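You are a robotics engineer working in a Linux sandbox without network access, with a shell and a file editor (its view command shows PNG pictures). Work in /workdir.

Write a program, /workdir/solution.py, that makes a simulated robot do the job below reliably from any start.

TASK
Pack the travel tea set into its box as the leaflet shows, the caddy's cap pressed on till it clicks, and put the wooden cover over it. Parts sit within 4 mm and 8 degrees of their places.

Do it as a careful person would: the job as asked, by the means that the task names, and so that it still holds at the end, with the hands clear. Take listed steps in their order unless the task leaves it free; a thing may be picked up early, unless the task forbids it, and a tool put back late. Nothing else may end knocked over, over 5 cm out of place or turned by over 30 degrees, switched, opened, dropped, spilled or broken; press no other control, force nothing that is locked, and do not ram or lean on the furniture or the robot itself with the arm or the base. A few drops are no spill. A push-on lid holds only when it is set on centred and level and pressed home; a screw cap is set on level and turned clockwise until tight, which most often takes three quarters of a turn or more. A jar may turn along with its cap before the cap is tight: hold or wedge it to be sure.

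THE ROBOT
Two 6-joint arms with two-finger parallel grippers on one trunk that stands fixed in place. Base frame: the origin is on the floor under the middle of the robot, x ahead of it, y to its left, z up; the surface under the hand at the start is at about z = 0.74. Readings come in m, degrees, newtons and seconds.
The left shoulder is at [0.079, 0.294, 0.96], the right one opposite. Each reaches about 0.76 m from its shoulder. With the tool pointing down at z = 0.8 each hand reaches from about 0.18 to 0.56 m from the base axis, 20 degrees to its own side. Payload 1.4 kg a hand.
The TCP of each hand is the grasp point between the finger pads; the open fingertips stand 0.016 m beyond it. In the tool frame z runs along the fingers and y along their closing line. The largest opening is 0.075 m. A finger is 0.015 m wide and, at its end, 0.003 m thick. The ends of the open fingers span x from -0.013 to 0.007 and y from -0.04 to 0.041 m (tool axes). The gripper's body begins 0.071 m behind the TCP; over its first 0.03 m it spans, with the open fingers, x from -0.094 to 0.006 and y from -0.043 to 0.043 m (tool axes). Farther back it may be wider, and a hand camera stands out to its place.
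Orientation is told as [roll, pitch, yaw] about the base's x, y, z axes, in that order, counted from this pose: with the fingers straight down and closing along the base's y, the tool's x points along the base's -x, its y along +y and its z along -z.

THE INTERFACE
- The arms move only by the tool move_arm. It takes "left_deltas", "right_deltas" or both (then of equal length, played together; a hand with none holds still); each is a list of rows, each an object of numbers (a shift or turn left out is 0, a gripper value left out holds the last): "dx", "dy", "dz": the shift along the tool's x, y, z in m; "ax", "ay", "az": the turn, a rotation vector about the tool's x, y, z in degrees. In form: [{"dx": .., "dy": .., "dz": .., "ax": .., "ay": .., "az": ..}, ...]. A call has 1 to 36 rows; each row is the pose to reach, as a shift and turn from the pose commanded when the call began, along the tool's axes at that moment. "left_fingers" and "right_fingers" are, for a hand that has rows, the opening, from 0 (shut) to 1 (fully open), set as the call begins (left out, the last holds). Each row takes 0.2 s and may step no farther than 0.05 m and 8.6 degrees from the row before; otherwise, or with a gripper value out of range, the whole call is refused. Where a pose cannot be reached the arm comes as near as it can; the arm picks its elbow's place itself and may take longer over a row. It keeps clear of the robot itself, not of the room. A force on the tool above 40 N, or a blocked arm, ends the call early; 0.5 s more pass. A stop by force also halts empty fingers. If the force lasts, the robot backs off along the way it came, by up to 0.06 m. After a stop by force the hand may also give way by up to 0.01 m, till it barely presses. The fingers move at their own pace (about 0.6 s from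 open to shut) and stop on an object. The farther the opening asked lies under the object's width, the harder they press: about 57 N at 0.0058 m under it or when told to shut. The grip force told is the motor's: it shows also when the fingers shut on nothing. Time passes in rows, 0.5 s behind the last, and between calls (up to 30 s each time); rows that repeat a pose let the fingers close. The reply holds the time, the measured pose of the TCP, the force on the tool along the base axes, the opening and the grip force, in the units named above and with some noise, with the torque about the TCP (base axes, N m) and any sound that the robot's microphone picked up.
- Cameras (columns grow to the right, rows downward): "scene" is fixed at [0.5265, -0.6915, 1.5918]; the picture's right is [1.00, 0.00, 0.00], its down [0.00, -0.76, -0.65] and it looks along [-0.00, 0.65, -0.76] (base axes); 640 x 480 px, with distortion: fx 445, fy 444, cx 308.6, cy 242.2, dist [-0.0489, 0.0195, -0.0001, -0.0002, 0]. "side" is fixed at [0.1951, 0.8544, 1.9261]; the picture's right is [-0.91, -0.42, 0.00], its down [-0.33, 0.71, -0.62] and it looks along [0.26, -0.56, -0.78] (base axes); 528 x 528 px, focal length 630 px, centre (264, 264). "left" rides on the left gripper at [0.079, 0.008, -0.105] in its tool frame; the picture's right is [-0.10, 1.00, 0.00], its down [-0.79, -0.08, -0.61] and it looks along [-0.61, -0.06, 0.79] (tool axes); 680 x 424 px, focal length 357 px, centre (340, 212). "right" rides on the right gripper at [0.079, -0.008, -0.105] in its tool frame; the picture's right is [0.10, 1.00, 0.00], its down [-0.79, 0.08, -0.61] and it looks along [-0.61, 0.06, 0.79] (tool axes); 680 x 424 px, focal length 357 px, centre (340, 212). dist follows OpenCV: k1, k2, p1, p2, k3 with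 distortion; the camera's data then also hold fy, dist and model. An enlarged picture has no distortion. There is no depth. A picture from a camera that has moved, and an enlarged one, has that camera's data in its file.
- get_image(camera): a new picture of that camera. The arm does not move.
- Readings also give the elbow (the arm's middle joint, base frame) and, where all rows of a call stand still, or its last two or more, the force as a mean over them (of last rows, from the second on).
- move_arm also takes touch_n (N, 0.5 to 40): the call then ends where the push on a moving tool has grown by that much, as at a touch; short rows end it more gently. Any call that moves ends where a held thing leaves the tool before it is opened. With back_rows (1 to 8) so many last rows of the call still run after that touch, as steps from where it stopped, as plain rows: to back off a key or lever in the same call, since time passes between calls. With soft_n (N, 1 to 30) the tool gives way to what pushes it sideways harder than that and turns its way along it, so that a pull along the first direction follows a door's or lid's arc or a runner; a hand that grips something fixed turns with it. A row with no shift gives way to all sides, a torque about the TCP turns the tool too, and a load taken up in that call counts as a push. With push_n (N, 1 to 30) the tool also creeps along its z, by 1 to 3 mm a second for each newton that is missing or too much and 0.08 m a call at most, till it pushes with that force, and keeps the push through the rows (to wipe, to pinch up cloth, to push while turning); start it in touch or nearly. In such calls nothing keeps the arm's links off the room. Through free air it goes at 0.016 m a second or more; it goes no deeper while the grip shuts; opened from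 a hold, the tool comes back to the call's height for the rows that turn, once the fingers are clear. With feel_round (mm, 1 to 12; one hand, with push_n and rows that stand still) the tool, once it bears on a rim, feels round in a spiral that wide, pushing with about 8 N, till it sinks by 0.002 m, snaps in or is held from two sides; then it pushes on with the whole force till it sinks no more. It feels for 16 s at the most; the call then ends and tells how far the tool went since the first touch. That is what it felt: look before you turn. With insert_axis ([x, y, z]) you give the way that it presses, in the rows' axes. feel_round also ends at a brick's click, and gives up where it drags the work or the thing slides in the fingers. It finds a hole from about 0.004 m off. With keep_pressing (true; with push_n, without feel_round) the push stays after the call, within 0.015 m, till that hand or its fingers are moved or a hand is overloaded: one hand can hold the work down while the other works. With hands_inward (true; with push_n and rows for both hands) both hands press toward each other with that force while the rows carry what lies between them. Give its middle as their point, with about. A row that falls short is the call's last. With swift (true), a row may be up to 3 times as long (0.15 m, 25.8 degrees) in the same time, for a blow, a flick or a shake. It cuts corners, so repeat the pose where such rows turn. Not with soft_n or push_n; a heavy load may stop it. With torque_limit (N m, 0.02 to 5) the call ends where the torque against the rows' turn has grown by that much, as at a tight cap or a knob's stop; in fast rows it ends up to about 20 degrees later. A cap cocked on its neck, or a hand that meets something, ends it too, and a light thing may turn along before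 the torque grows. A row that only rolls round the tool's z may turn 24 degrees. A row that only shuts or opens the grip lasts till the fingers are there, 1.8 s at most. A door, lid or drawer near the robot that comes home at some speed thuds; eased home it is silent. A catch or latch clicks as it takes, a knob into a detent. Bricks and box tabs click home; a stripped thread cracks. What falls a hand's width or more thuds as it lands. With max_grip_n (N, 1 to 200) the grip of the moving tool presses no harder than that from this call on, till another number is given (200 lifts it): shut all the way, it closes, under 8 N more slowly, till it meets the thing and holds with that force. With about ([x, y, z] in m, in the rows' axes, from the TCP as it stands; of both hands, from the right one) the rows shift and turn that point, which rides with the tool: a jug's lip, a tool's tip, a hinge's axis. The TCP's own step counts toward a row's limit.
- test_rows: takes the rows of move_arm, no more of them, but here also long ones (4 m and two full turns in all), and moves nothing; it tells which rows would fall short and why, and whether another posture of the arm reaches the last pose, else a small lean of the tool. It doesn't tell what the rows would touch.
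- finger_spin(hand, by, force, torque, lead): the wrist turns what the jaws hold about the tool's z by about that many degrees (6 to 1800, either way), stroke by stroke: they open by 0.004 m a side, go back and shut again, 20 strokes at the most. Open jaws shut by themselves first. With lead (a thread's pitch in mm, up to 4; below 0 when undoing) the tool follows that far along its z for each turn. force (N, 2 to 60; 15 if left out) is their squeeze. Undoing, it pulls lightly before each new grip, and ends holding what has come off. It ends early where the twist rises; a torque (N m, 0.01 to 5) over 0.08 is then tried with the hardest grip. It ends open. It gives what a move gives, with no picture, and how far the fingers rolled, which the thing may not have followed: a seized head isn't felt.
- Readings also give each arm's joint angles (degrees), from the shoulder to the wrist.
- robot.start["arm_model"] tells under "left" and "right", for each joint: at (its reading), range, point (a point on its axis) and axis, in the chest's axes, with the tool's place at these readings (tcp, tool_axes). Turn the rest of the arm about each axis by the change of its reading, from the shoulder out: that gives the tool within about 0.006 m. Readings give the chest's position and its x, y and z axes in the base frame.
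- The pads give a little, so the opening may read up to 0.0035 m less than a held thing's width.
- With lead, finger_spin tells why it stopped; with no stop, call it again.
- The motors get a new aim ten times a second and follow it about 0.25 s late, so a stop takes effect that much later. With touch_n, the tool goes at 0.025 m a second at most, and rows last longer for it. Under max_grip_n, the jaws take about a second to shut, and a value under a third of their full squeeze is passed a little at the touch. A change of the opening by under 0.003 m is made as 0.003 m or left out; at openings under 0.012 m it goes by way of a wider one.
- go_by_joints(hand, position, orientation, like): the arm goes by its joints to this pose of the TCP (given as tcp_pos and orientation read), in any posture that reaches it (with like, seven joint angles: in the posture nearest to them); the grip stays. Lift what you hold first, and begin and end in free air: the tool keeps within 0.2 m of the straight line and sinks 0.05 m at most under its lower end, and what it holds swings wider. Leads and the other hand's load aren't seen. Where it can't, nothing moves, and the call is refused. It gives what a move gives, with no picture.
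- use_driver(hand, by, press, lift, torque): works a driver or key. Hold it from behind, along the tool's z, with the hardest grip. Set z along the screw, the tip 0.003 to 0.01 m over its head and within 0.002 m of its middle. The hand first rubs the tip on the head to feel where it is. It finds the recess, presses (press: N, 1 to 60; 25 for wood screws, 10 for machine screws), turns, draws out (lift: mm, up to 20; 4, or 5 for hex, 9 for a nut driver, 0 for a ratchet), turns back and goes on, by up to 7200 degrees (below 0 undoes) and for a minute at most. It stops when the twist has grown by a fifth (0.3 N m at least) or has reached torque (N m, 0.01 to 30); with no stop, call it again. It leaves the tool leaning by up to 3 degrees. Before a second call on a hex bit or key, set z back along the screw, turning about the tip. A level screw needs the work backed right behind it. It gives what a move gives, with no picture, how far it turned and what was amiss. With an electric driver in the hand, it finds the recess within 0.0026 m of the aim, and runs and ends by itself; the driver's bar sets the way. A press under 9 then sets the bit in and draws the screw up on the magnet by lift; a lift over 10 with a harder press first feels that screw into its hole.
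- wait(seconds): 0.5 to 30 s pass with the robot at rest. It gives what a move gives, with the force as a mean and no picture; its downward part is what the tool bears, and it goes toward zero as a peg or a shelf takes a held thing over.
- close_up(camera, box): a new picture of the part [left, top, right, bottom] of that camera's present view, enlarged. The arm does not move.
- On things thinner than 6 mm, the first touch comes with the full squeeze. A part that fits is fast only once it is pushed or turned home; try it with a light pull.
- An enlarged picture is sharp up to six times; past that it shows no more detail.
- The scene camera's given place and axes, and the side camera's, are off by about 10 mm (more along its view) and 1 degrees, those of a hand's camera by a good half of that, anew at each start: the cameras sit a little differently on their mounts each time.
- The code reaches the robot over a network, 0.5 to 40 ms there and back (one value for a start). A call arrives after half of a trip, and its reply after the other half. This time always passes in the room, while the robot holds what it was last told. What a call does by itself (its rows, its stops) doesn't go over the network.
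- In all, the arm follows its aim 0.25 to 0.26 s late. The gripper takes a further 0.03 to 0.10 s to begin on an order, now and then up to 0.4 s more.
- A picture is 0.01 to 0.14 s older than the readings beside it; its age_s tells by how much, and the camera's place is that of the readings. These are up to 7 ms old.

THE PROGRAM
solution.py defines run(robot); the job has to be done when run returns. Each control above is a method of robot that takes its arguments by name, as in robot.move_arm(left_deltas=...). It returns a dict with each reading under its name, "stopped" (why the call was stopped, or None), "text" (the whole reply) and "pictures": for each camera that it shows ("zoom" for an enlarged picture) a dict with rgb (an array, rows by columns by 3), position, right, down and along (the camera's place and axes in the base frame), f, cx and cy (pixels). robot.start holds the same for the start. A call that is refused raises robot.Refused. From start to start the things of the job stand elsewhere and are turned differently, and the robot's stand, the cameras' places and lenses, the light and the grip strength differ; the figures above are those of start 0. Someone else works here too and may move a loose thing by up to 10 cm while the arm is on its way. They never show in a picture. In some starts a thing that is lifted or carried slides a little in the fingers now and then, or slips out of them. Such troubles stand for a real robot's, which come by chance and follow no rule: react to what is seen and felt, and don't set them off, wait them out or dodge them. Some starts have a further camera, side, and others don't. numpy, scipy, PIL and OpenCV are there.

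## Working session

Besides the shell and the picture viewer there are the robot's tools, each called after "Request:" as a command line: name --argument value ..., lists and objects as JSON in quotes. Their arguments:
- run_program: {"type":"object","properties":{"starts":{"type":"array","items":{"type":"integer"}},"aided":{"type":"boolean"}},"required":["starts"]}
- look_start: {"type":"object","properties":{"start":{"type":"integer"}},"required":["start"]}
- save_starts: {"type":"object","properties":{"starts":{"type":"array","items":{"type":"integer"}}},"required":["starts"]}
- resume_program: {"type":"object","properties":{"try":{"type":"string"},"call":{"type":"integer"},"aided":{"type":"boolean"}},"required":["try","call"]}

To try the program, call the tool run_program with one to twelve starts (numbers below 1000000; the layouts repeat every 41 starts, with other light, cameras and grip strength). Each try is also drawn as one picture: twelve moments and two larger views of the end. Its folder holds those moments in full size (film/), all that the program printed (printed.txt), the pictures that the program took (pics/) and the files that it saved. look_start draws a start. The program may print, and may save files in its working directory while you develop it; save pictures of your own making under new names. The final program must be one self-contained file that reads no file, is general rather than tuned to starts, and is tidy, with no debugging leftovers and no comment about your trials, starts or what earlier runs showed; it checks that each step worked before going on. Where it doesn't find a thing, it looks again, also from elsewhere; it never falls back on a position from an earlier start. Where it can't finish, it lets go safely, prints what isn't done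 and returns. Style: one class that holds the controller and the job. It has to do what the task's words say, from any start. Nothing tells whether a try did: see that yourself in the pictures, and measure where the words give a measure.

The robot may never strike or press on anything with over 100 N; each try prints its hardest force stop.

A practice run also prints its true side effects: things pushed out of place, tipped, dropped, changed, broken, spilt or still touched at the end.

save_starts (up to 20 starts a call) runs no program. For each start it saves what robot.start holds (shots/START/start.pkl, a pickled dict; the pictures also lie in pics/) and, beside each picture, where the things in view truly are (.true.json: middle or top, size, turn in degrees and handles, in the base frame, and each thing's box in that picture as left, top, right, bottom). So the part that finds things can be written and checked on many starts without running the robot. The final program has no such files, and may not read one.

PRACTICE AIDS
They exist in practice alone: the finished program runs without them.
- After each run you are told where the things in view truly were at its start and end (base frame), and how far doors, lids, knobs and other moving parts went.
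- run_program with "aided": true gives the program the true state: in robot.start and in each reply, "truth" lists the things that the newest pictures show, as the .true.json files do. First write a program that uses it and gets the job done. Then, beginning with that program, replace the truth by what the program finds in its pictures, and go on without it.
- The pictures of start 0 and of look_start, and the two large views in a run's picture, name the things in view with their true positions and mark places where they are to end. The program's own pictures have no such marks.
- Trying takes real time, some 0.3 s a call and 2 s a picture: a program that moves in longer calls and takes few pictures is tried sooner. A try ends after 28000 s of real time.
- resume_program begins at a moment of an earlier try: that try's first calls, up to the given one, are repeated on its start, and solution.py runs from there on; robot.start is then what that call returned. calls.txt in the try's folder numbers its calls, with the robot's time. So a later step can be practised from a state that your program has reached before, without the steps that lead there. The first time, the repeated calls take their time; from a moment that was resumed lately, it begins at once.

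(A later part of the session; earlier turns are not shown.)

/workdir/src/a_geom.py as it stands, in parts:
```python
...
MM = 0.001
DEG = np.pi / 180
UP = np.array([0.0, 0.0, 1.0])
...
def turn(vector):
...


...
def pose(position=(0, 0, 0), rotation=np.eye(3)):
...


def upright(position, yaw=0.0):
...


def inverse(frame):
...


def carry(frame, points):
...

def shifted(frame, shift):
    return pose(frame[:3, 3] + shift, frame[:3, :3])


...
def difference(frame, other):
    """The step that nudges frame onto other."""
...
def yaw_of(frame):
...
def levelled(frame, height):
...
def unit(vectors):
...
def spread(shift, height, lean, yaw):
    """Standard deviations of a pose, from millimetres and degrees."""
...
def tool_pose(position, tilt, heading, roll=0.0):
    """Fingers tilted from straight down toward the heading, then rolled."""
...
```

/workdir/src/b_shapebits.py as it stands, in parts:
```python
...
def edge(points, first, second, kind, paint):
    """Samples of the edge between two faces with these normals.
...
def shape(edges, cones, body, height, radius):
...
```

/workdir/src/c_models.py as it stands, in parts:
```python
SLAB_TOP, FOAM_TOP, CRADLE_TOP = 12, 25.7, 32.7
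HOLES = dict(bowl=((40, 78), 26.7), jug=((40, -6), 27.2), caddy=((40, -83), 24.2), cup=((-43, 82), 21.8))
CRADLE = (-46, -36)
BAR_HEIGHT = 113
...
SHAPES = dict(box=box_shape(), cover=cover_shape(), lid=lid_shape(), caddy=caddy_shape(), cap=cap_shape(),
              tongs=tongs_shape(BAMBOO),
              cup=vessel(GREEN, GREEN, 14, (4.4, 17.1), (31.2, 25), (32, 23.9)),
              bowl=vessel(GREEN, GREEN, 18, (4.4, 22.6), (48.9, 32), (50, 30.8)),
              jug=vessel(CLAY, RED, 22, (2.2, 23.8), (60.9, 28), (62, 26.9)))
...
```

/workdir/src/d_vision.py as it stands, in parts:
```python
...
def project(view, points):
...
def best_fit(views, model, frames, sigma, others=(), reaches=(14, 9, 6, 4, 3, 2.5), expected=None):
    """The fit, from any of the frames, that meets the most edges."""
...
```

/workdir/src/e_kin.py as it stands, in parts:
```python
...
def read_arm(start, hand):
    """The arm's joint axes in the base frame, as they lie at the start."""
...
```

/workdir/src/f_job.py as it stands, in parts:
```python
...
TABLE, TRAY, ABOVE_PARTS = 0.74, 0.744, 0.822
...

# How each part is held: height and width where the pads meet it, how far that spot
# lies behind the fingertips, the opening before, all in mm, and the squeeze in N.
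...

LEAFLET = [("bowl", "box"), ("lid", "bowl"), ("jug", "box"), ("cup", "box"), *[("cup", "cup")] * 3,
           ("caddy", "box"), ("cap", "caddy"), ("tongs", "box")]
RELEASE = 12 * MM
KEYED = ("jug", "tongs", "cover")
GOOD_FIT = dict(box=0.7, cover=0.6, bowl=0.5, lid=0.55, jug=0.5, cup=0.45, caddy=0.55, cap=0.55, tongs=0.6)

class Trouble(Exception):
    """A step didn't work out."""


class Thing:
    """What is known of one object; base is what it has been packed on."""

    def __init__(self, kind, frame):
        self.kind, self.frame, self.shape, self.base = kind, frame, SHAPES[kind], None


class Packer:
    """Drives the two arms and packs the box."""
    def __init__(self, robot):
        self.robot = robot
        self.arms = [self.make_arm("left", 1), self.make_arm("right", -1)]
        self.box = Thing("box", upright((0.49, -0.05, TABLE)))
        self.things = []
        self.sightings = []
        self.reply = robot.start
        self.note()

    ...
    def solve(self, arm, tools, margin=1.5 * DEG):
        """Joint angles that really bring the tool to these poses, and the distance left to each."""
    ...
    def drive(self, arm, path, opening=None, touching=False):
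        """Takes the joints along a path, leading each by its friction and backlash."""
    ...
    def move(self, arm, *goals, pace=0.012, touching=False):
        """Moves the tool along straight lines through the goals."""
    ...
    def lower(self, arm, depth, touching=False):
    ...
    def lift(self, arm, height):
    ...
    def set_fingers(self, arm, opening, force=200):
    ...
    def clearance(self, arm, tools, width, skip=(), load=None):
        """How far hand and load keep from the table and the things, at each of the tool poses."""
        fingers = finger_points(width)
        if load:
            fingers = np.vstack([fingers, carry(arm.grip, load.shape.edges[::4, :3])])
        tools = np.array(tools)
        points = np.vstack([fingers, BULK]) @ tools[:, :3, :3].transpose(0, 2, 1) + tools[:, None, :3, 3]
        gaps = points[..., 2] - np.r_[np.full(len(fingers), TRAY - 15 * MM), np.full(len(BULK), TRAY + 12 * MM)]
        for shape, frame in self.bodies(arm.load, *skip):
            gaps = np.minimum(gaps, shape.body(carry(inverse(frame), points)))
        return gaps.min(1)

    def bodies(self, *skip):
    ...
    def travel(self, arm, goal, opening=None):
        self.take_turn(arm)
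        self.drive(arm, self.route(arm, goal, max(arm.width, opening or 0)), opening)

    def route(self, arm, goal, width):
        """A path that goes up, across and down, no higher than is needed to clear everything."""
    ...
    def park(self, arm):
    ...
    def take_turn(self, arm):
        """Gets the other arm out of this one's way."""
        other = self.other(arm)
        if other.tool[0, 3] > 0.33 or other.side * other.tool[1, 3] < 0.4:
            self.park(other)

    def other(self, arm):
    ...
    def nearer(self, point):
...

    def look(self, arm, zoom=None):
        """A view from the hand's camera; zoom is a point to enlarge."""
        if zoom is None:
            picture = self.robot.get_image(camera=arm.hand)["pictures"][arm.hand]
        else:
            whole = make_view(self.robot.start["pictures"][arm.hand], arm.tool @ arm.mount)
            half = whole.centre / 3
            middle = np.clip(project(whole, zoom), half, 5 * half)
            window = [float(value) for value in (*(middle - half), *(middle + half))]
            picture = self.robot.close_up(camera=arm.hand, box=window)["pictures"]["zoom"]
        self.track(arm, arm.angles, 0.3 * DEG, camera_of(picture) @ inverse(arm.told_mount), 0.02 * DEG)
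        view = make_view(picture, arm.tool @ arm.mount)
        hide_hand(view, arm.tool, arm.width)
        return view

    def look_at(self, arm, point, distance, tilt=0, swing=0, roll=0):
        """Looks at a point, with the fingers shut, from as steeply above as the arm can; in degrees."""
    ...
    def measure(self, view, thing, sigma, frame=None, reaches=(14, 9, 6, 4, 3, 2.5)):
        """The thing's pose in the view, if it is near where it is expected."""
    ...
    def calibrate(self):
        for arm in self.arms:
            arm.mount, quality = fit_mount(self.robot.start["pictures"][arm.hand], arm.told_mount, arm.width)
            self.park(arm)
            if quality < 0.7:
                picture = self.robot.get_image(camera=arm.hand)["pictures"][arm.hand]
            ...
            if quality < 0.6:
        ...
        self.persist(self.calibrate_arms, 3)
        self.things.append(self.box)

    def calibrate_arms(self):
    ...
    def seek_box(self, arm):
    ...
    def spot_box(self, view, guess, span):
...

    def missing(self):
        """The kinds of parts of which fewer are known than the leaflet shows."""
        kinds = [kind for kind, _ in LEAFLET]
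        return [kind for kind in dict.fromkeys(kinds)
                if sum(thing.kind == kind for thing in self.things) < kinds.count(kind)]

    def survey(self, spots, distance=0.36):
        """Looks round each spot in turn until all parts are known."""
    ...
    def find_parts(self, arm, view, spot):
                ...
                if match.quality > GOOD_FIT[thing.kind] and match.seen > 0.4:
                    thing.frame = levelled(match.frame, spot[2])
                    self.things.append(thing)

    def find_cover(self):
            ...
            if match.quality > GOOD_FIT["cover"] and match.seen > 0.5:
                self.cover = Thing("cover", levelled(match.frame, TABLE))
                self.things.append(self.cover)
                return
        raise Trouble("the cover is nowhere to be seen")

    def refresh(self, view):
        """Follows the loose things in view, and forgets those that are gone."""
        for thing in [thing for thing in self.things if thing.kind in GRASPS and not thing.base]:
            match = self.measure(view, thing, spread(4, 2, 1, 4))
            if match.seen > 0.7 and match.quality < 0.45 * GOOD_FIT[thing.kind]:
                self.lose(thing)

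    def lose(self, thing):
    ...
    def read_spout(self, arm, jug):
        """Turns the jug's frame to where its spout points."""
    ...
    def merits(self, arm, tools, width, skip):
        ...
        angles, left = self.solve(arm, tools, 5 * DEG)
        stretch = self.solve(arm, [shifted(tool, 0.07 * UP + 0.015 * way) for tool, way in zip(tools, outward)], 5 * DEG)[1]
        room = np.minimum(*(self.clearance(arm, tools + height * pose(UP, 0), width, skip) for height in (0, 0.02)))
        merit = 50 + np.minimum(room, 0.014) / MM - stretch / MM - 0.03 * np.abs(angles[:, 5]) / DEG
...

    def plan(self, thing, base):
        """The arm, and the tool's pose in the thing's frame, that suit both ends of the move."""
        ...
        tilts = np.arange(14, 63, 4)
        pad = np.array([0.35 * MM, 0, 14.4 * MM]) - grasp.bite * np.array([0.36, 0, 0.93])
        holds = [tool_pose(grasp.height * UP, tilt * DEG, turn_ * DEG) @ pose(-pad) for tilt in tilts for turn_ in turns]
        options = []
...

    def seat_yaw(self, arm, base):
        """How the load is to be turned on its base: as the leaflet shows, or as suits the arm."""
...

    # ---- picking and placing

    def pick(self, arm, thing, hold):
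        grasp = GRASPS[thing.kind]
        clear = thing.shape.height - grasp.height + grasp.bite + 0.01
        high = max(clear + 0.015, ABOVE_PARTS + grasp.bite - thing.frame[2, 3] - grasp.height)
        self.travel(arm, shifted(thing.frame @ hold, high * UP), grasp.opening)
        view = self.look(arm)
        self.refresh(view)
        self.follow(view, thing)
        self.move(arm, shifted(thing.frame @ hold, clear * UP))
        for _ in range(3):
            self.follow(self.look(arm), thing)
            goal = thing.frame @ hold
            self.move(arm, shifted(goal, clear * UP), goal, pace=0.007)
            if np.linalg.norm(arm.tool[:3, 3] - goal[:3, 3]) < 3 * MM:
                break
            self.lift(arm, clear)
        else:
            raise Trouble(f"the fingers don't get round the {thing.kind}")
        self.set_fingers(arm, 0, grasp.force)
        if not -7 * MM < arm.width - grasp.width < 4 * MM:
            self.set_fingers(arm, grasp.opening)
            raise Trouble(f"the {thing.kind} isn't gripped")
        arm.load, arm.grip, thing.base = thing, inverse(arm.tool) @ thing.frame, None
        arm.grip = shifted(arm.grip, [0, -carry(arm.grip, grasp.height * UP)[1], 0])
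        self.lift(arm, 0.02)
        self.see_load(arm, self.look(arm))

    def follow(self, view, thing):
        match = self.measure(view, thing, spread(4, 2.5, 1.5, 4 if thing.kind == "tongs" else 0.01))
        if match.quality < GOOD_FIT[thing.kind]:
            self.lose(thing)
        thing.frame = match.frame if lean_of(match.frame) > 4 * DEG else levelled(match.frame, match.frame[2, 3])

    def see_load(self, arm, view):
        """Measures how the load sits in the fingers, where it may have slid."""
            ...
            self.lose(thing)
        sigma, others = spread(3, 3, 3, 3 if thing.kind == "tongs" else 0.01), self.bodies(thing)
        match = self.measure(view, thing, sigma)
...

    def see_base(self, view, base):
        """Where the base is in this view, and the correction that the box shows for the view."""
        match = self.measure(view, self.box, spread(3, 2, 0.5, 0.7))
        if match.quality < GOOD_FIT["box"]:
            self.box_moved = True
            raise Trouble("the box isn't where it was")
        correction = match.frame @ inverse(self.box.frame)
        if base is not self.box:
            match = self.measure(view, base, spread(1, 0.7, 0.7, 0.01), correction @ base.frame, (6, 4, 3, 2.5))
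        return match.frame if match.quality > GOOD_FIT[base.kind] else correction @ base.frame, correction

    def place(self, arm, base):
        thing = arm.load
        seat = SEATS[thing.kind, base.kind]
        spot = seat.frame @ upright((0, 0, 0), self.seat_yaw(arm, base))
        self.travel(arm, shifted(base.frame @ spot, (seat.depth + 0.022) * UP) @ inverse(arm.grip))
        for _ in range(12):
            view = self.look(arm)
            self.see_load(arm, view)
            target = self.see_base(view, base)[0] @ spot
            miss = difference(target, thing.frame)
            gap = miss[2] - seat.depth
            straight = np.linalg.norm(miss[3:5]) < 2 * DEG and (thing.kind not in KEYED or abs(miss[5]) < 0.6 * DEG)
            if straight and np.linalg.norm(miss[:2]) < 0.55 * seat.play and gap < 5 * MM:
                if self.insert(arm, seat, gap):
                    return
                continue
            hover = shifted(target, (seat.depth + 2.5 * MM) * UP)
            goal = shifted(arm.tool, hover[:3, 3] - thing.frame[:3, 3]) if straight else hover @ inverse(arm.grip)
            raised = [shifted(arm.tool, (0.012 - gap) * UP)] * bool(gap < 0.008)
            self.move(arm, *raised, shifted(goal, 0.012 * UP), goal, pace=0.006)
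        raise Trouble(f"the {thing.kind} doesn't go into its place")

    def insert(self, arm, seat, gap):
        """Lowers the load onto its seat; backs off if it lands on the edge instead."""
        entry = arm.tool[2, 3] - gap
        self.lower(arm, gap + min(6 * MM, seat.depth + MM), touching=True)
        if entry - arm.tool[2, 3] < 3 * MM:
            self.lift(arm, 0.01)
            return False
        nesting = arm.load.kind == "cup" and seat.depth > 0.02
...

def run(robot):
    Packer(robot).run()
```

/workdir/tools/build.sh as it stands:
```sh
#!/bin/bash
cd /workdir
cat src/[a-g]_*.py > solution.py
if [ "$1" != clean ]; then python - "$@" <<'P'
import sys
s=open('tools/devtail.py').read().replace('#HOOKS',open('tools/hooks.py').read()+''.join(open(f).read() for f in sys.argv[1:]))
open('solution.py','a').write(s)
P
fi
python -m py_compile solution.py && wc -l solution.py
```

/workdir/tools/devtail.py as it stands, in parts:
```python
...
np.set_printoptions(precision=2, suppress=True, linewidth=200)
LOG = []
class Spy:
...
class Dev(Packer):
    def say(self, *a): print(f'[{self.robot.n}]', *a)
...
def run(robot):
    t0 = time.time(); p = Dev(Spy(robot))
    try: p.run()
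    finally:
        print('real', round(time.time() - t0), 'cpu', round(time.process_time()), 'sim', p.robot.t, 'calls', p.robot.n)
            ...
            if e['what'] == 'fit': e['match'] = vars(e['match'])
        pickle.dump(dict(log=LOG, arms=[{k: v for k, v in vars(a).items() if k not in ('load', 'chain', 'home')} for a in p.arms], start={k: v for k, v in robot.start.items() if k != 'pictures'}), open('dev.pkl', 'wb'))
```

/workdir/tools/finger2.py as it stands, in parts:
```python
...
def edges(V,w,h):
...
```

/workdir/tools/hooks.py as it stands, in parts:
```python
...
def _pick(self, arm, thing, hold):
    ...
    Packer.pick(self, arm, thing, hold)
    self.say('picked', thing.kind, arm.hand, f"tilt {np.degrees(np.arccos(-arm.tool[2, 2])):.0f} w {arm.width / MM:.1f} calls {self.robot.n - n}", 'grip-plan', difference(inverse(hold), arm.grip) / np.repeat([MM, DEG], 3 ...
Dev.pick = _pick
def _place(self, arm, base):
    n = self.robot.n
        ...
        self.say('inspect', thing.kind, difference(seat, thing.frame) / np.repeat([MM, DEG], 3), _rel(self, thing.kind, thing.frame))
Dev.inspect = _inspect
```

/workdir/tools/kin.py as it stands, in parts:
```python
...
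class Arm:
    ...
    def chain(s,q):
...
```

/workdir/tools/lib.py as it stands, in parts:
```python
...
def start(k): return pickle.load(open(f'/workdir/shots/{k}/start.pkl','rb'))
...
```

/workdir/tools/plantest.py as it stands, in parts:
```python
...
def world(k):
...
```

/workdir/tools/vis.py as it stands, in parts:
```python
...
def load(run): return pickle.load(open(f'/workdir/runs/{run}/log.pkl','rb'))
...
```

```bash
cd /workdir; cp src/f_job.py /tmp/f_job_v1.py; python - <<'P'
s=open('src/f_job.py').read()
def rep(a,b,n=1):
    global s
    assert s.count(a)>=1,a
    s=s.replace(a,b) if n==0 else s.replace(a,b,n)
def between(a,b,new):
    global s
    i=s.index(a); j=s.index(b,i); s=s[:i]+new+s[j:]
between('# How each part is held','LEAFLET = ','''# How each thing is held: height and width where the pads meet it, how far that spot
# lies behind the fingertips, the opening before, all in mm, and the squeeze in N.
GRASPS = {kind: Record(height=height * MM, width=width * MM, bite=bite * MM, opening=opening * MM, force=force)
          for kind, (height, width, bite, opening, force) in dict(
              bowl=(49, 64, 13, 75, 25), lid=(25, 18, 8, 40, 25), jug=(61, 56, 14, 75, 25), cup=(31, 50, 9, 68, 20),
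              caddy=(39, 46, 13, 64, 30), cap=(11, 46, 6, 62, 40), tongs=(15, 16, 6, 36, 20),
              cover=(BAR_HEIGHT, 12, 16, 24, 200)).items()}

# Where each thing sits on its base, the height at which it enters, the play there
# and how far above its seat it is let go, in mm.
SEATS = {pair: Record(frame=pose(np.r_[spot, height] * MM), depth=(entry - height) * MM, play=play * MM, rest=rest * MM)
         for pair, (spot, height, entry, play, rest) in {
             ("bowl", "box"): (HOLES["bowl"][0], SLAB_TOP, FOAM_TOP, 3, -1),
             ("lid", "bowl"): ((0, 0), 44, 50, 2, -1),
             ("jug", "box"): (HOLES["jug"][0], SLAB_TOP, FOAM_TOP, 2.5, -1),
             ("cup", "box"): (HOLES["cup"][0], SLAB_TOP, FOAM_TOP, 3, -1),
             ("cup", "cup"): ((0, 0), 10, 32, 3, 2.5),
             ("caddy", "box"): (HOLES["caddy"][0], SLAB_TOP, FOAM_TOP, 1.4, -1),
             ("cap", "caddy"): ((0, 0), 49.4, 59.5, 1.4, -1),
             ("tongs", "box"): (CRADLE, FOAM_TOP, CRADLE_TOP, 2.4, -1),
             ("cover", "box"): ((0, 0), SLAB_TOP, FOAM_TOP, 2, -4)}.items()}

''')
rep('''("cap", "caddy"), ("tongs", "box")]''','''("cap", "caddy"), ("tongs", "box"), ("cover", "box")]''')
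rep('''    """What is known of one object; base is what it has been packed on."""

    def __init__(self, kind, frame):
        self.kind, self.frame, self.shape, self.base = kind, frame, SHAPES[kind], None
''','''    """What is known of one object; home is where it was found, base what it is packed on."""

    def __init__(self, kind, frame):
        self.kind, self.shape, self.frame, self.home, self.base = kind, SHAPES[kind], frame, frame, None
''')
rep('''        self.sightings = []
        self.reply''','''        self.sightings = []
        self.spots = []
        self.reply''')
rep('load.shape.edges[::4, :3]','load.shape.edges[::3, :3]')
rep('''        self.take_turn(arm)
        self.drive(arm, self.route(arm, goal, max''','''        if not (arm.load and arm.load.kind == "cover"):
            self.take_turn(arm)
        self.drive(arm, self.route(arm, goal, max''')
rep('''        kinds = [kind for kind, _ in LEAFLET]
''','''        kinds = [kind for kind, _ in LEAFLET[:-1]]
''')
rep('''                    thing.frame = levelled(match.frame, spot[2])
''','''                    thing.frame = thing.home = levelled(match.frame, spot[2])
''')
rep('''                self.cover = Thing("cover", levelled(match.frame, TABLE))
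                self.things.append(self.cover)
''','''                self.things.append(Thing("cover", levelled(match.frame, TABLE)))
''')
rep('''        for thing in [thing for thing in self.things if thing.kind in GRASPS and not thing.base]:
''','''        for thing in self.loose(*GRASPS):
''')
rep('''    def missing(self):''','''    def loose(self, *kinds):
        return [thing for thing in self.things if thing.kind in kinds and not thing.base]

    def missing(self):''')
rep('''            if match.seen > 0.7 and match.quality < 0.45 * GOOD_FIT[thing.kind]:''','''            if match.seen > 0.7 and match.quality < 0.45 * GOOD_FIT[thing.kind]:''')
between('    def seat_yaw(','    # ---- picking and placing','''    def plan_cover(self, cover):
        """The arm, and the hold on the bar from the side, that suit both ends of the move."""
        grasp, seat = GRASPS["cover"], self.box.frame @ SEATS["cover", "box"].frame
        choices = [(tilt, skew, roll) for tilt in range(32, 75, 3) for skew in range(-32, 33, 8) for roll in (-90, 90)]
        holds = [tool_pose(grasp.height * UP, tilt * DEG, 0, roll * DEG) @ pose(rotation=turn([0, skew * DEG, 0]))
                 @ pose(-pad_spot(grasp)) for tilt, skew, roll in choices]
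        options = []
        for arm in self.arms:
            taking, setting = cover.frame @ holds, seat @ holds
            outward = unit((cover.frame[:3, 3] - arm.chain.points[0]) * [1, 1, 0])
            needed = [taking + pose(0.004 * outward, 0) * [0, 0, 0, 1], setting]
            needed += [tools + height * RISE for tools, height in ((taking, 0.04), (setting, 0.1))]
            reach = np.max([self.solve(arm, tools, 5 * DEG)[1] for tools in needed], 0)
            stretch = self.solve(arm, [shifted(tool, 0.1 * UP + 0.02 * outward) for tool in taking], 10 * DEG)[1]
            room = self.clearance(arm, taking, grasp.opening)
            merit = 50 + np.minimum(room, 0.007) / MM * 3 - stretch / MM - np.abs(choices) @ [0.15, 0.1, 0]
            merit = np.where((reach < MM) & (room > 2 * MM), np.maximum(merit, 1), 0)
            options.append((merit.max(), arm, holds[merit.argmax()]))
        merit, arm, hold = max(options, key=lambda option: option[0])
        if merit <= 0:
            raise Trouble("no hand can take the cover to its place")
        return arm, hold

    def seat_yaw(self, arm, base):
        """How the load is to be turned on its base: as the leaflet shows, or as suits the arm."""
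        thing = arm.load
        if thing.kind in KEYED:
            return 0
        seat = base.frame @ SEATS[thing.kind, base.kind].frame
        yaws = np.arange(-180, 180, 6) * DEG
        tools = [seat @ upright((0, 0, 0), yaw) @ inverse(arm.grip) for yaw in yaws]
        merits = self.merits(arm, tools, arm.width + RELEASE, [base])
        if merits.max() < 0:
            raise Trouble(f"the {thing.kind} can't be set down as it is held")
        return yaws[merits.argmax()]

''')
rep('''needed = [taking + pose(0.004 * outward, 0) * [0, 0, 0, 1], setting]
            needed += [tools + height * RISE for tools, height in ((taking, 0.04), (setting, 0.1))]
''','''needed = [shifted(taking, 0.004 * outward), shifted(taking, 0.04 * UP), setting, shifted(setting, 0.1 * UP)]
''')
rep('[shifted(tool, 0.1 * UP + 0.02 * outward) for tool in taking]','shifted(taking, 0.1 * UP + 0.02 * outward)')
rep('[shifted(tool, 0.07 * UP + 0.015 * way) for tool, way in zip(tools, outward)]','shifted(tools, 0.07 * UP + 0.015 * outward)')
rep('tools + height * pose(UP, 0), width','shifted(tools, height * UP), width')
rep('''        pad = np.array([0.35 * MM, 0, 14.4 * MM]) - grasp.bite * np.array([0.36, 0, 0.93])
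''','')
rep('@ pose(-pad) for','@ pose(-pad_spot(grasp)) for')
rep('''class Trouble(''','''def pad_spot(grasp):
    """The point between the pads, in the tool frame, that is to meet the thing."""
    return np.array([0.35 * MM, 0, 14.4 * MM]) - grasp.bite * np.array([0.36, 0, 0.93])


class Trouble(''')
between('    def pick(','    def follow(','''    def pick(self, arm, thing, hold):
        grasp = GRASPS[thing.kind]
        if thing.kind == "cover":
            way, clear, high = -(thing.frame @ hold)[:3, 2], grasp.bite + 0.018, grasp.bite + 0.045
        else:
            way, clear = UP, thing.shape.height - grasp.height + grasp.bite + 0.01
            high = max(clear + 0.015, ABOVE_PARTS + grasp.bite - thing.frame[2, 3] - grasp.height)
        self.travel(arm, shifted(thing.frame @ hold, high * way + 0.005 * UP), grasp.opening)
        view = self.look(arm)
        self.refresh(view)
        self.follow(view, thing)
        self.move(arm, shifted(thing.frame @ hold, clear * way))
        for _ in range(3):
            self.follow(self.look(arm), thing)
            goal = thing.frame @ hold
            self.move(arm, shifted(goal, clear * way), goal, pace=0.007)
            if np.linalg.norm(arm.tool[:3, 3] - goal[:3, 3]) < 3 * MM:
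                break
            self.move(arm, shifted(arm.tool, clear * way))
        else:
            raise Trouble(f"the fingers don't get round the {thing.kind}")
        self.set_fingers(arm, 0, grasp.force)
        if not -7 * MM < arm.width - grasp.width < 4 * MM:
            self.let_go(arm, thing)
            raise Trouble(f"the {thing.kind} isn't gripped")
        arm.load, arm.grip, thing.base = thing, inverse(arm.tool) @ thing.frame, None
        arm.grip = shifted(arm.grip, [0, -carry(arm.grip, grasp.height * UP)[1], 0])
        self.lift(arm, 0.02)
        self.see_load(arm, self.look(arm))

''')
rep('4 if thing.kind == "tongs" else 0.01','thing.turn_sigma')
rep('3 if thing.kind == "tongs" else 0.01','thing.turn_sigma',0)
rep('''frame, frame, None
''','''frame, frame, None
        self.turn_sigma = 3 if kind in ("tongs", "cover") else 0.01
''')
between('    def see_base(','def run(robot)','''    def see_base(self, view, base):
        """Where the base is in this view, and the correction that the box shows for the view."""
        match = self.measure(view, self.box, spread(3, 2, 0.5, 0.7))
        if match.quality < GOOD_FIT["box"]:
            raise BoxMoved("the box isn't where it was")
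        correction = match.frame @ inverse(self.box.frame)
        if base is not self.box:
            match = self.measure(view, base, spread(1, 0.7, 0.7, 0.01), correction @ base.frame, (6, 4, 3, 2.5))
        return match.frame if match.quality > GOOD_FIT[base.kind] else correction @ base.frame, correction

    def follow_box(self, match):
        """Takes the box, and all that is packed in it, to be where it has now been seen."""
        if not match:
            raise Trouble("the box is out of sight")
        change = levelled(match.frame, TABLE) @ inverse(self.box.frame)
        for thing in self.things:
            if thing.base or thing is self.box:
                thing.frame = change @ thing.frame

    def deliver(self, arm, base, eye):
        """Places the load, and goes after the box if that has been moved."""
        try:
            self.place(arm, base, eye)
        except BoxMoved:
            self.lift(arm, 0.06 * (eye is arm))
            self.follow_box(self.spot_box(self.look(eye), self.box.frame, 0.12))
            self.place(arm, base, eye)

    def place(self, arm, base, eye):
        """Brings the load over its seat and lowers it, watched by the camera of the arm eye."""
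        thing = arm.load
        seat = SEATS[thing.kind, base.kind]
        spot = seat.frame @ upright((0, 0, 0), self.seat_yaw(arm, base))
        above = seat.depth + (0.075 if thing.kind == "cover" else 0.022)
        self.travel(arm, shifted(base.frame @ spot, above * UP) @ inverse(arm.grip))
        for attempt in range(16):
            view = self.look(eye)
            self.see_load(arm, view)
            target = self.see_base(view, base)[0] @ spot
            miss = difference(target, thing.frame)
            gap, lean = miss[2] - seat.depth, np.linalg.norm(miss[3:5])
            twist = abs(miss[5]) * thing.shape.radius * (thing.kind in KEYED)
            if miss[2] < max(seat.rest, 0) + 2 * MM and lean * thing.shape.radius < 2.5 * MM:
                return
            if thing.kind == "cap" and gap < -2 * MM:
                return
            allowed = seat.play * (0.55 + 0.04 * attempt)
            straight = lean < 2 * DEG and lean * thing.shape.radius < 2 * MM and twist < 0.7 * allowed
            if straight and np.hypot(np.linalg.norm(miss[:2]), twist) < allowed and -MM < gap < 5 * MM:
                self.insert(arm, seat, gap)
                continue
            hover = shifted(target, (seat.depth + 2.5 * MM) * UP)
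            goal = shifted(arm.tool, hover[:3, 3] - thing.frame[:3, 3]) if straight else hover @ inverse(arm.grip)
            raised = [shifted(arm.tool, (0.012 - gap) * UP)] * bool(gap < 0.008)
            self.move(arm, *raised, shifted(goal, 0.012 * UP), goal, pace=0.006)
        raise Trouble(f"the {thing.kind} doesn't go into its place")

    def insert(self, arm, seat, gap):
        """Lowers the load onto its seat, unless it lands on the edge."""
        entry = arm.tool[2, 3] - gap
        self.lower(arm, gap + min(6 * MM, seat.depth + MM), touching=True)
        rest = arm.tool[2, 3] - (entry - seat.depth) - seat.rest
        if entry - arm.tool[2, 3] > 2.5 * MM and rest > 1.5 * MM:
            self.lower(arm, rest, touching=True)

    def let_go(self, arm, thing):
        """Opens the fingers and draws them off the thing."""
        self.set_fingers(arm, GRASPS[thing.kind].width + RELEASE)
        arm.load = None
        self.move(arm, shifted(arm.tool, 0.035 * (-arm.tool[:3, 2] if thing.kind == "cover" else UP)))

    def put_back(self, arm):
        thing = arm.load
        self.lift(arm, 0.03)
        self.travel(arm, shifted(thing.home @ inverse(arm.grip), 0.012 * UP))
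        self.lower(arm, 0.013, touching=True)
        self.let_go(arm, thing)
        thing.frame = thing.home

    def inspect(self, view, thing, base):
        """Checks that a thing sits in its place."""
        frame, correction = self.see_base(view, base)
        seat = frame @ SEATS[thing.kind, base.kind].frame
        guesses = [upright(seat[:3, 3], yaw_of(thing.frame)), thing.frame]
        match = best_fit([view], thing.shape, guesses, spread(3, 3, 3, thing.turn_sigma), self.bodies(thing))
        thing.base = None
        if match.quality < GOOD_FIT[thing.kind]:
            self.lose(thing)
        thing.frame = inverse(correction) @ match.frame
        miss = difference(seat, match.frame)
        askew = np.linalg.norm(miss[3:5]) > 5 * DEG or (thing.kind in KEYED and abs(miss[5]) > 6 * DEG)
        if askew or np.linalg.norm(miss[:2]) > 3.3 * MM or abs(miss[2]) > 2.5 * MM:
            raise Trouble(f"the {thing.kind} doesn't sit in its place")
        thing.base = base

    # ---- the job

    def next_step(self):
        """The kind of thing that the leaflet packs next and what it goes on, or None."""
        top = dict(box=self.box)
        for kind, base in LEAFLET:
            packed = [thing for thing in self.things if thing.kind == kind and thing.base is top[base]]
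            if not packed:
                return kind, top[base]
            top[kind] = packed[0]
        return None

    def take_stock(self):
        if not self.loose("cover"):
            self.find_cover()
        beside = np.r_[self.box.home[:2, 3], TRAY]
        self.survey(self.spots + [beside + shift for shift in ((0, -0.3, 0), (0, 0.3, 0))])
        self.spots = []
        if self.missing():
            raise Trouble(f"no {self.missing()[0]} is to be seen")

    def pack(self, kind, base):
        thing = min(self.loose(kind), key=lambda thing: np.linalg.norm(thing.frame[:2, 3] - base.frame[:2, 3]))
        if kind == "jug":
            self.read_spout(self.nearer(thing.frame[:3, 3] - self.box.frame[:3, 3]), thing)
        arm, hold = self.plan(thing, base)
        self.pick(arm, thing, hold)
        self.deliver(arm, base, arm)
        if kind == "cap":
            self.press_cap(arm)
        self.let_go(arm, thing)
        if kind == "jug":
            self.read_spout(arm, thing)
        self.inspect(self.look(arm), thing, base)

    def press_cap(self, arm):
        self.lower(arm, 0.025, touching=True)

    def put_on_cover(self):
        cover = self.loose("cover")[0]
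        arm, hold = self.plan_cover(cover)
        eye = self.other(arm)
        view = self.look_at(eye, self.box.frame[:3, 3] + 0.03 * UP, 0.36, 24, -eye.side * 12)
        for thing in [thing for thing in self.things if thing.base and all(other.base is not thing for other in self.things)]:
            self.inspect(view, thing, thing.base)
        self.watching = eye
        self.pick(arm, cover, hold)
        self.deliver(arm, self.box, eye)
        self.let_go(arm, cover)
        self.inspect(self.look(eye), cover, self.box)
        self.watching = None

    def advance(self):
        self.take_stock()
        kind, base = self.next_step()
        if kind == "cover":
            self.put_on_cover()
        else:
            self.pack(kind, base)

    def free_hands(self):
        self.watching = None
        for arm in self.arms:
            if arm.load and arm.width > GRASPS[arm.load.kind].width - 9 * MM:
                self.put_back(arm)
            arm.load = None

    def recover(self):
        self.free_hands()
        self.follow_box(self.seek_box(min(self.arms, key=lambda arm: np.linalg.norm(arm.tool[:3, 3] - self.box.frame[:3, 3]))))

    def persist(self, step, tries, remedy=None):
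        for attempt in range(tries):
            try:
                if attempt and remedy:
                    remedy()
                return step()
            except Trouble as trouble:
                if attempt == tries - 1:
                    raise
                print(f"Trying again, as {trouble}.")

    def work(self):
        while self.next_step():
            self.persist(self.advance, 5, self.recover)
        for arm in self.arms:
            self.park(arm)

    def run(self):
        self.calibrate()
        self.work()


''')
rep('''        if not (arm.load and arm.load.kind == "cover"):
            self.take_turn(arm)
''','''        self.take_turn(arm)
''')
rep('''        if other.tool[0, 3] > 0.33 or other.side * other.tool[1, 3] < 0.4:
''','''        if other is not self.watching and (other.tool[0, 3] > 0.33 or other.side * other.tool[1, 3] < 0.4):
''')
rep('''        self.spots = []
        self.reply''','''        self.spots = []
        self.watching = None
        self.reply''')
rep('''class Thing:''','''class BoxMoved(Trouble):
    """The box isn't where it was last seen."""


class Thing:''')
rep('''        self.things.append(self.box)
''','''        self.box.home = self.box.frame
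        self.things.append(self.box)
''')
open('src/f_job.py','w').write(s)
s=open('src/a_geom.py').read()
rep('''def shifted(frame, shift):
    return pose(frame[:3, 3] + shift, frame[:3, :3])
''','''def shifted(frames, shift):
    result = np.array(frames)
    result[..., :3, 3] += shift
    return result
''')
open('src/a_geom.py','w').write(s)
P
cat > tools/covertest.py <<'P'
from plantest import *
for k in map(int,sys.argv[1:]):
    p=world(k); packed=dict(box=p.box); t0=time.time()
    for kind,b in LEAFLET[:-1]:
        th=p.loose(kind)[0]; th.frame=packed[b].frame@SEATS[kind,b].frame; th.base=packed[b]; packed[kind]=th
    c=p.loose('cover')[0]
    try:
        arm,hold=p.plan_cover(c); tool=c.frame@hold
        a1=p.solve(arm,[tool,p.box.frame@SEATS['cover','box'].frame@hold])[0]/DEG
        print(k,(c.frame[:2,3]/MM).round(),arm.hand,f"tilt {np.degrees(np.arccos(-tool[2,2])):.0f} heading {np.degrees(np.arctan2(tool[1,2],tool[0,2])):.0f} cam {tool[1,0]:+.1f} room {p.clearance(arm,[tool],0.024)[0]/MM:.1f}",a1[0].round(),a1[1].round(),f'{time.time()-t0:.1f}s',flush=True)
    except Trouble as e: print(k,(c.frame[:2,3]/MM).round(),e)
P
cd tools; sed -i 's/^    p.cover=.*$//' plantest.py; python covertest.py $(seq 0 39); python -c "
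from lib import *
print(read_arm(start(0),'left').limits/DEG)"
```

```text
0 [757. -48.] right tilt 71 heading -3 cam +1.0 room 5.6 [ 22.  77.  48. -13. 114.  99.] [ 40.  39. 124. -49. 125. 104.] 1.0s
1 [ 702. -109.] right tilt 59 heading 9 cam -1.0 room 5.8 [ 23.  60.  70.  -9. 102. -83.] [ 41.  27. 130. -29. 122. -68.] 1.2s
2 [748. -54.] right tilt 68 heading -5 cam +1.0 room 5.4 [ 23.  73.  52. -10. 115. 101.] [ 34.  34. 131. -49. 121. 104.] 1.0s
3 [670.  40.] left tilt 59 heading 0 cam +1.0 room 5.8 [ 33.  65.  60.   1. 117. -72.] [ 49.  33. 116. -17. 130. -59.] 1.1s
4 [703. -62.] right tilt 52 heading 16 cam +1.0 room 5.1 [ 18.  62.  62.   4.  92. 104.] [ 31.  22. 133. -26. 100. 111.] 1.1s
5 [703. -83.] right tilt 59 heading 7 cam -1.0 room 5.8 [ 26.  64.  63.  -4. 106. -80.] [ 47.  31. 121. -20. 129. -61.] 1.1s
6 [673.   2.] right tilt 52 heading 20 cam +1.0 room 5.1 [ 24.  61.  64.   3.  93. 106.] [ 36.  25. 128. -24. 102. 113.] 1.1s
7 [ 740. -111.] right tilt 59 heading -7 cam +1.0 room 5.8 [ 17.  66.  58.  -1. 111. 103.] [ 26.  26. 133. -35. 111. 103.] 1.2s
8 [ 701. -122.] right tilt 48 heading 12 cam +1.0 room 5.9 [12. 59. 65.  9. 90. 98.] [ 24.  16. 137. -19. 100. 107.] 1.3s
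9 [667.  -3.] right tilt 62 heading 4 cam -1.0 room 5.6 [ 35.  67.  58.  -3. 117. -74.] [ 52.  37. 111. -18. 134. -59.] 1.1s
10 [ 703. -107.] right tilt 48 heading 13 cam +1.0 room 5.9 [14. 61. 61. 11. 90. 98.] [ 24.  17. 135. -19.  97. 104.] 1.1s
11 [ 709. -150.] right tilt 48 heading 9 cam +1.0 room 5.9 [10. 59. 64.  9. 91. 98.] [ 13.  21. 129. -18.  92.  99.] 1.1s
12 [723. -23.] right tilt 62 heading 1 cam +1.0 room 5.6 [ 25.  69.  54.  -3. 111. 102.] [ 39.  35. 118. -29. 124. 111.] 1.0s
13 [690. -55.] right tilt 48 heading 15 cam +1.0 room 5.9 [ 19.  62.  59.  12.  93. 100.] [ 31.  21. 128. -15. 105. 111.] 2.0s
14 [705. -19.] right tilt 68 heading 0 cam +1.0 room 5.4 [ 26.  66.  67. -19. 114. 100.] [ 45.  32. 132. -45. 130. 110.] 1.2s
15 [ 696. -160.] right tilt 45 heading 8 cam +1.0 room 6.0 [ 9. 57. 67. 12. 91. 99.] [ 13.  13. 138. -16.  90.  99.] 1.1s
16 [708. -60.] right tilt 59 heading 7 cam +1.0 room 5.8 [ 20.  62.  67.  -7. 101.  97.] [ 36.  24. 135. -33. 118. 109.] 1.1s
17 [ 693. -133.] right tilt 45 heading 15 cam +1.0 room 6.0 [11. 58. 64. 14. 87. 95.] [ 24.  16. 134. -14.  99. 107.] 1.3s
18 [ 750. -142.] right tilt 59 heading 5 cam +1.0 room 5.8 [11. 67. 58. -3. 95. 93.] [ 26.  26. 133. -34. 115. 106.] 1.1s
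19 [ 666. -105.] right tilt 45 heading 10 cam +1.0 room 6.0 [ 15.  53.  75.   8.  93. 102.] [ 24.  16. 134. -14.  99. 107.] 1.2s
20 [749.  -8.] right tilt 71 heading -2 cam +1.0 room 5.6 [ 26.  80.  40.  -9. 116. 100.] [ 38.  38. 126. -52. 122. 102.] 1.3s
21 [691. -61.] right tilt 48 heading 13 cam +1.0 room 5.9 [ 19.  61.  61.  11.  94. 101.] [ 32.  21. 129. -15. 106. 113.] 1.4s
22 [683. -67.] right tilt 45 heading 11 cam +1.0 room 6.0 [ 19.  60.  61.  15.  95. 103.] [ 30.  22. 125. -10. 103. 111.] 1.0s
23 [749. -15.] right tilt 74 heading 4 cam +1.0 room 3.8 [ 24.  78.  48. -19. 109.  96.] [ 41.  41. 124. -54. 129. 103.] 1.2s
24 [ 674. -106.] right tilt 45 heading 15 cam +1.0 room 6.0 [14. 55. 70. 10. 89. 97.] [ 24.  16. 134. -14.  99. 107.] 1.3s
25 [672. -17.] left tilt 52 heading -22 cam -1.0 room 5.1 [ 25.  63.  61.   5.  93. 105.] [ 36.  26. 127. -24. 102. 112.] 1.0s
26 [668.  29.] left tilt 59 heading -2 cam +1.0 room 5.8 [ 33.  65.  60.   0. 116. -73.] [ 50.  35. 112. -12. 134. -55.] 1.1s
27 [745.  -9.] right tilt 71 heading 7 cam +1.0 room 5.6 [ 24.  77.  47. -14. 106.  96.] [ 41.  41. 120. -46. 127. 105.] 1.2s
28 [685. -52.] right tilt 59 heading -2 cam +1.0 room 5.8 [ 24.  58.  74.  -8. 112. 104.] [ 39.  24. 134. -30. 123. 113.] 1.8s
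29 [703. -76.] right tilt 59 heading -3 cam +1.0 room 5.8 [ 21.  60.  71.  -7. 111. 103.] [ 38.  23. 136. -32. 122. 112.] 2.2s
30 [682. -70.] right tilt 48 heading 8 cam +1.0 room 5.9 [ 19.  57.  67.   8.  98. 105.] [ 31.  19. 132. -16. 106. 113.] 1.2s
31 [683.  42.] left tilt 48 heading -10 cam -1.0 room 5.9 [ 21.  60.  61.  11.  99. 105.] [ 32.  21. 128. -15. 105. 111.] 1.0s
32 [735.  36.] left tilt 68 heading 2 cam -1.0 room 5.4 [ 24.  71.  56. -13. 114. 100.] [ 37.  35. 127. -46. 124. 106.] 0.9s
33 [748. -24.] right tilt 71 heading 1 cam +1.0 room 5.6 [ 24.  76.  48. -14. 112.  98.] [ 41.  39. 123. -48. 128. 106.] 1.4s
34 [699. -84.] right tilt 48 heading 7 cam +1.0 room 5.9 [ 17.  60.  61.  11.  98. 105.] [ 32.  20. 131. -16. 106. 112.] 1.2s
35 [759. -85.] right tilt 68 heading 2 cam +1.0 room 5.4 [ 17.  72.  54. -14. 104.  96.] [ 34.  34. 130. -48. 121. 104.] 1.2s
36 [685.  31.] left tilt 59 heading 3 cam -1.0 room 5.8 [ 26.  60.  70.  -5. 115. 106.] [ 38.  24. 135. -33. 119. 109.] 1.3s
37 [ 698. -186.] right tilt 45 heading 12 cam +1.0 room 6.0 [ 5. 57. 66. 13. 85. 93.] [ 14.  14. 136. -15.  92. 100.] 1.3s
38 [707. -55.] right tilt 68 heading 0 cam -1.0 room 5.4 [ 30.  71.  56. -12. 118. -78.] [ 48.  36. 123. -35. 137. -64.] 1.1s
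39 [675.  51.] left tilt 59 heading -2 cam +1.0 room 5.8 [ 31.  63.  63.  -2. 115. -74.] [ 49.  33. 116. -17. 130. -59.] 1.5s
[[-148.  173.]
 [ -88.  118.]
 [   2.  175.]
 [ -88.   88.]
 [   2.  178.]
 [-118.  118.]]
```

```bash
cd /workdir; cat > tools/ed.py <<'P'
class Ed:
    def __init__(s,f): s.f='/workdir/'+f; s.s=open(s.f).read()
    def rep(s,a,b,n=1):
        assert a in s.s,a
        s.s=s.s.replace(a,b) if n==0 else s.s.replace(a,b,n); return s
    def between(s,a,b,new):
        i=s.s.index(a); j=s.s.index(b,i); s.s=s.s[:i]+new+s.s[j:]; return s
    def save(s): open(s.f,'w').write(s.s)
P
PYTHONPATH=tools python - <<'P'
from ed import Ed
e=Ed('src/f_job.py')
e.rep('''    def look(self, arm, zoom=None):
        """A view from the hand's camera; zoom is a point to enlarge."""
''','''    def look(self, arm, zoom=None, times=3):
        """A view from the hand's camera; zoom is a point to enlarge so many times."""
        if arm is self.watching:
            zoom, times = self.box.frame[:3, 3] + 0.04 * UP, 1.6
''')
e.rep('''            half = whole.centre / 3
            middle = np.clip(project(whole, zoom), half, 5 * half)
''','''            half = whole.centre / times
            middle = np.clip(project(whole, zoom), half, 2 * whole.centre - half)
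''')
e.rep('''self.box.frame[:3, 3] + 0.03 * UP, 0.36, 24, -eye.side * 12)''','''self.box.frame[:3, 3] + 0.05 * UP, 0.45, 28, -eye.side * 25)''')
e.save()
e=Ed('tools/devtail.py')
e.rep('''    def look(self, arm, zoom=None):
        v = super().look(arm, zoom); v.n''','''    def advance(self):
        idx = lambda t: None if t is None else self.things.index(t)
        STATES[self.robot.n] = pickle.dumps(dict(things=[(t.kind, t.frame, t.home, idx(t.base)) for t in self.things], arms=[{k: v for k, v in vars(a).items() if k != 'load'} for a in self.arms], spots=self.spots, pictures={h: {k: v for k, v in p.items()} for h, p in self.robot.start['pictures'].items() if h in ('left', 'right')} if not STATES else None, arm_model=self.robot.start['arm_model']))
        self.say('step', self.next_step()[0])
        super().advance()
    def look(self, arm, zoom=None, times=3):
        v = super().look(arm, zoom, times); v.n''')
e.rep('LOG = []','LOG = []; STATES = {}; RESUME = None')
e.rep('''    t0 = time.time(); p = Dev(Spy(robot))
    try: p.run()
''','''    t0 = time.time(); spy = Spy(robot)
    if RESUME:
        old = pickle.load(open(f'/workdir/runs/{RESUME[0]}/dev.pkl', 'rb')); st = pickle.loads(old['states'][RESUME[1]])
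        spy.start = {**old['start'], **robot.start, 'pictures': pickle.loads(old['states'][min(old['states'])])['pictures']}; spy.n = RESUME[1]
    p = Dev(spy)
    if RESUME:
        p.things = [Thing(k, f) for k, f, _, _ in st['things']]; p.box = p.things[0]; p.spots = st['spots']
        for t, (_, _, h, b) in zip(p.things, st['things']): t.home, t.base = h, None if b is None else p.things[b]
        for a, d in zip(p.arms, st['arms']): vars(a).update(d)
        p.calibrate = lambda: None
    try: p.run()
''')
e.rep("dict(log=LOG, arms","dict(log=LOG, states=STATES, arms")
e.rep("for k, v in robot.start.items() if k != 'pictures'","for k, v in spy.start.items() if k != 'pictures'")
e.save()
e=Ed('tools/hooks.py')
e.between('def _place','Dev.inspect','''def _place(self, arm, base, eye):
    n = self.robot.n
    try: Packer.place(self, arm, base, eye)
    finally: self.say('placed calls', self.robot.n - n)
Dev.place = _place
def _inspect(self, view, thing, base):
    try: Packer.inspect(self, view, thing, base)
    finally:
        seat = base.frame @ SEATS[thing.kind, base.kind].frame
        self.say('inspect', thing.kind, (difference(seat, thing.frame) / np.repeat([MM, DEG], 3)).round(1))
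''')
e.rep("/ np.repeat([MM, DEG], 3))\nDev.pick","/ np.repeat([MM, DEG], 3))\nDev.pick").rep("'grip-plan', difference(inverse(hold), arm.grip) / np.repeat([MM, DEG], 3))","(difference(inverse(hold), arm.grip) / np.repeat([MM, DEG], 3)).round(1))")
e.save()
P
tools/build.sh
```

```text
1443 solution.py
```

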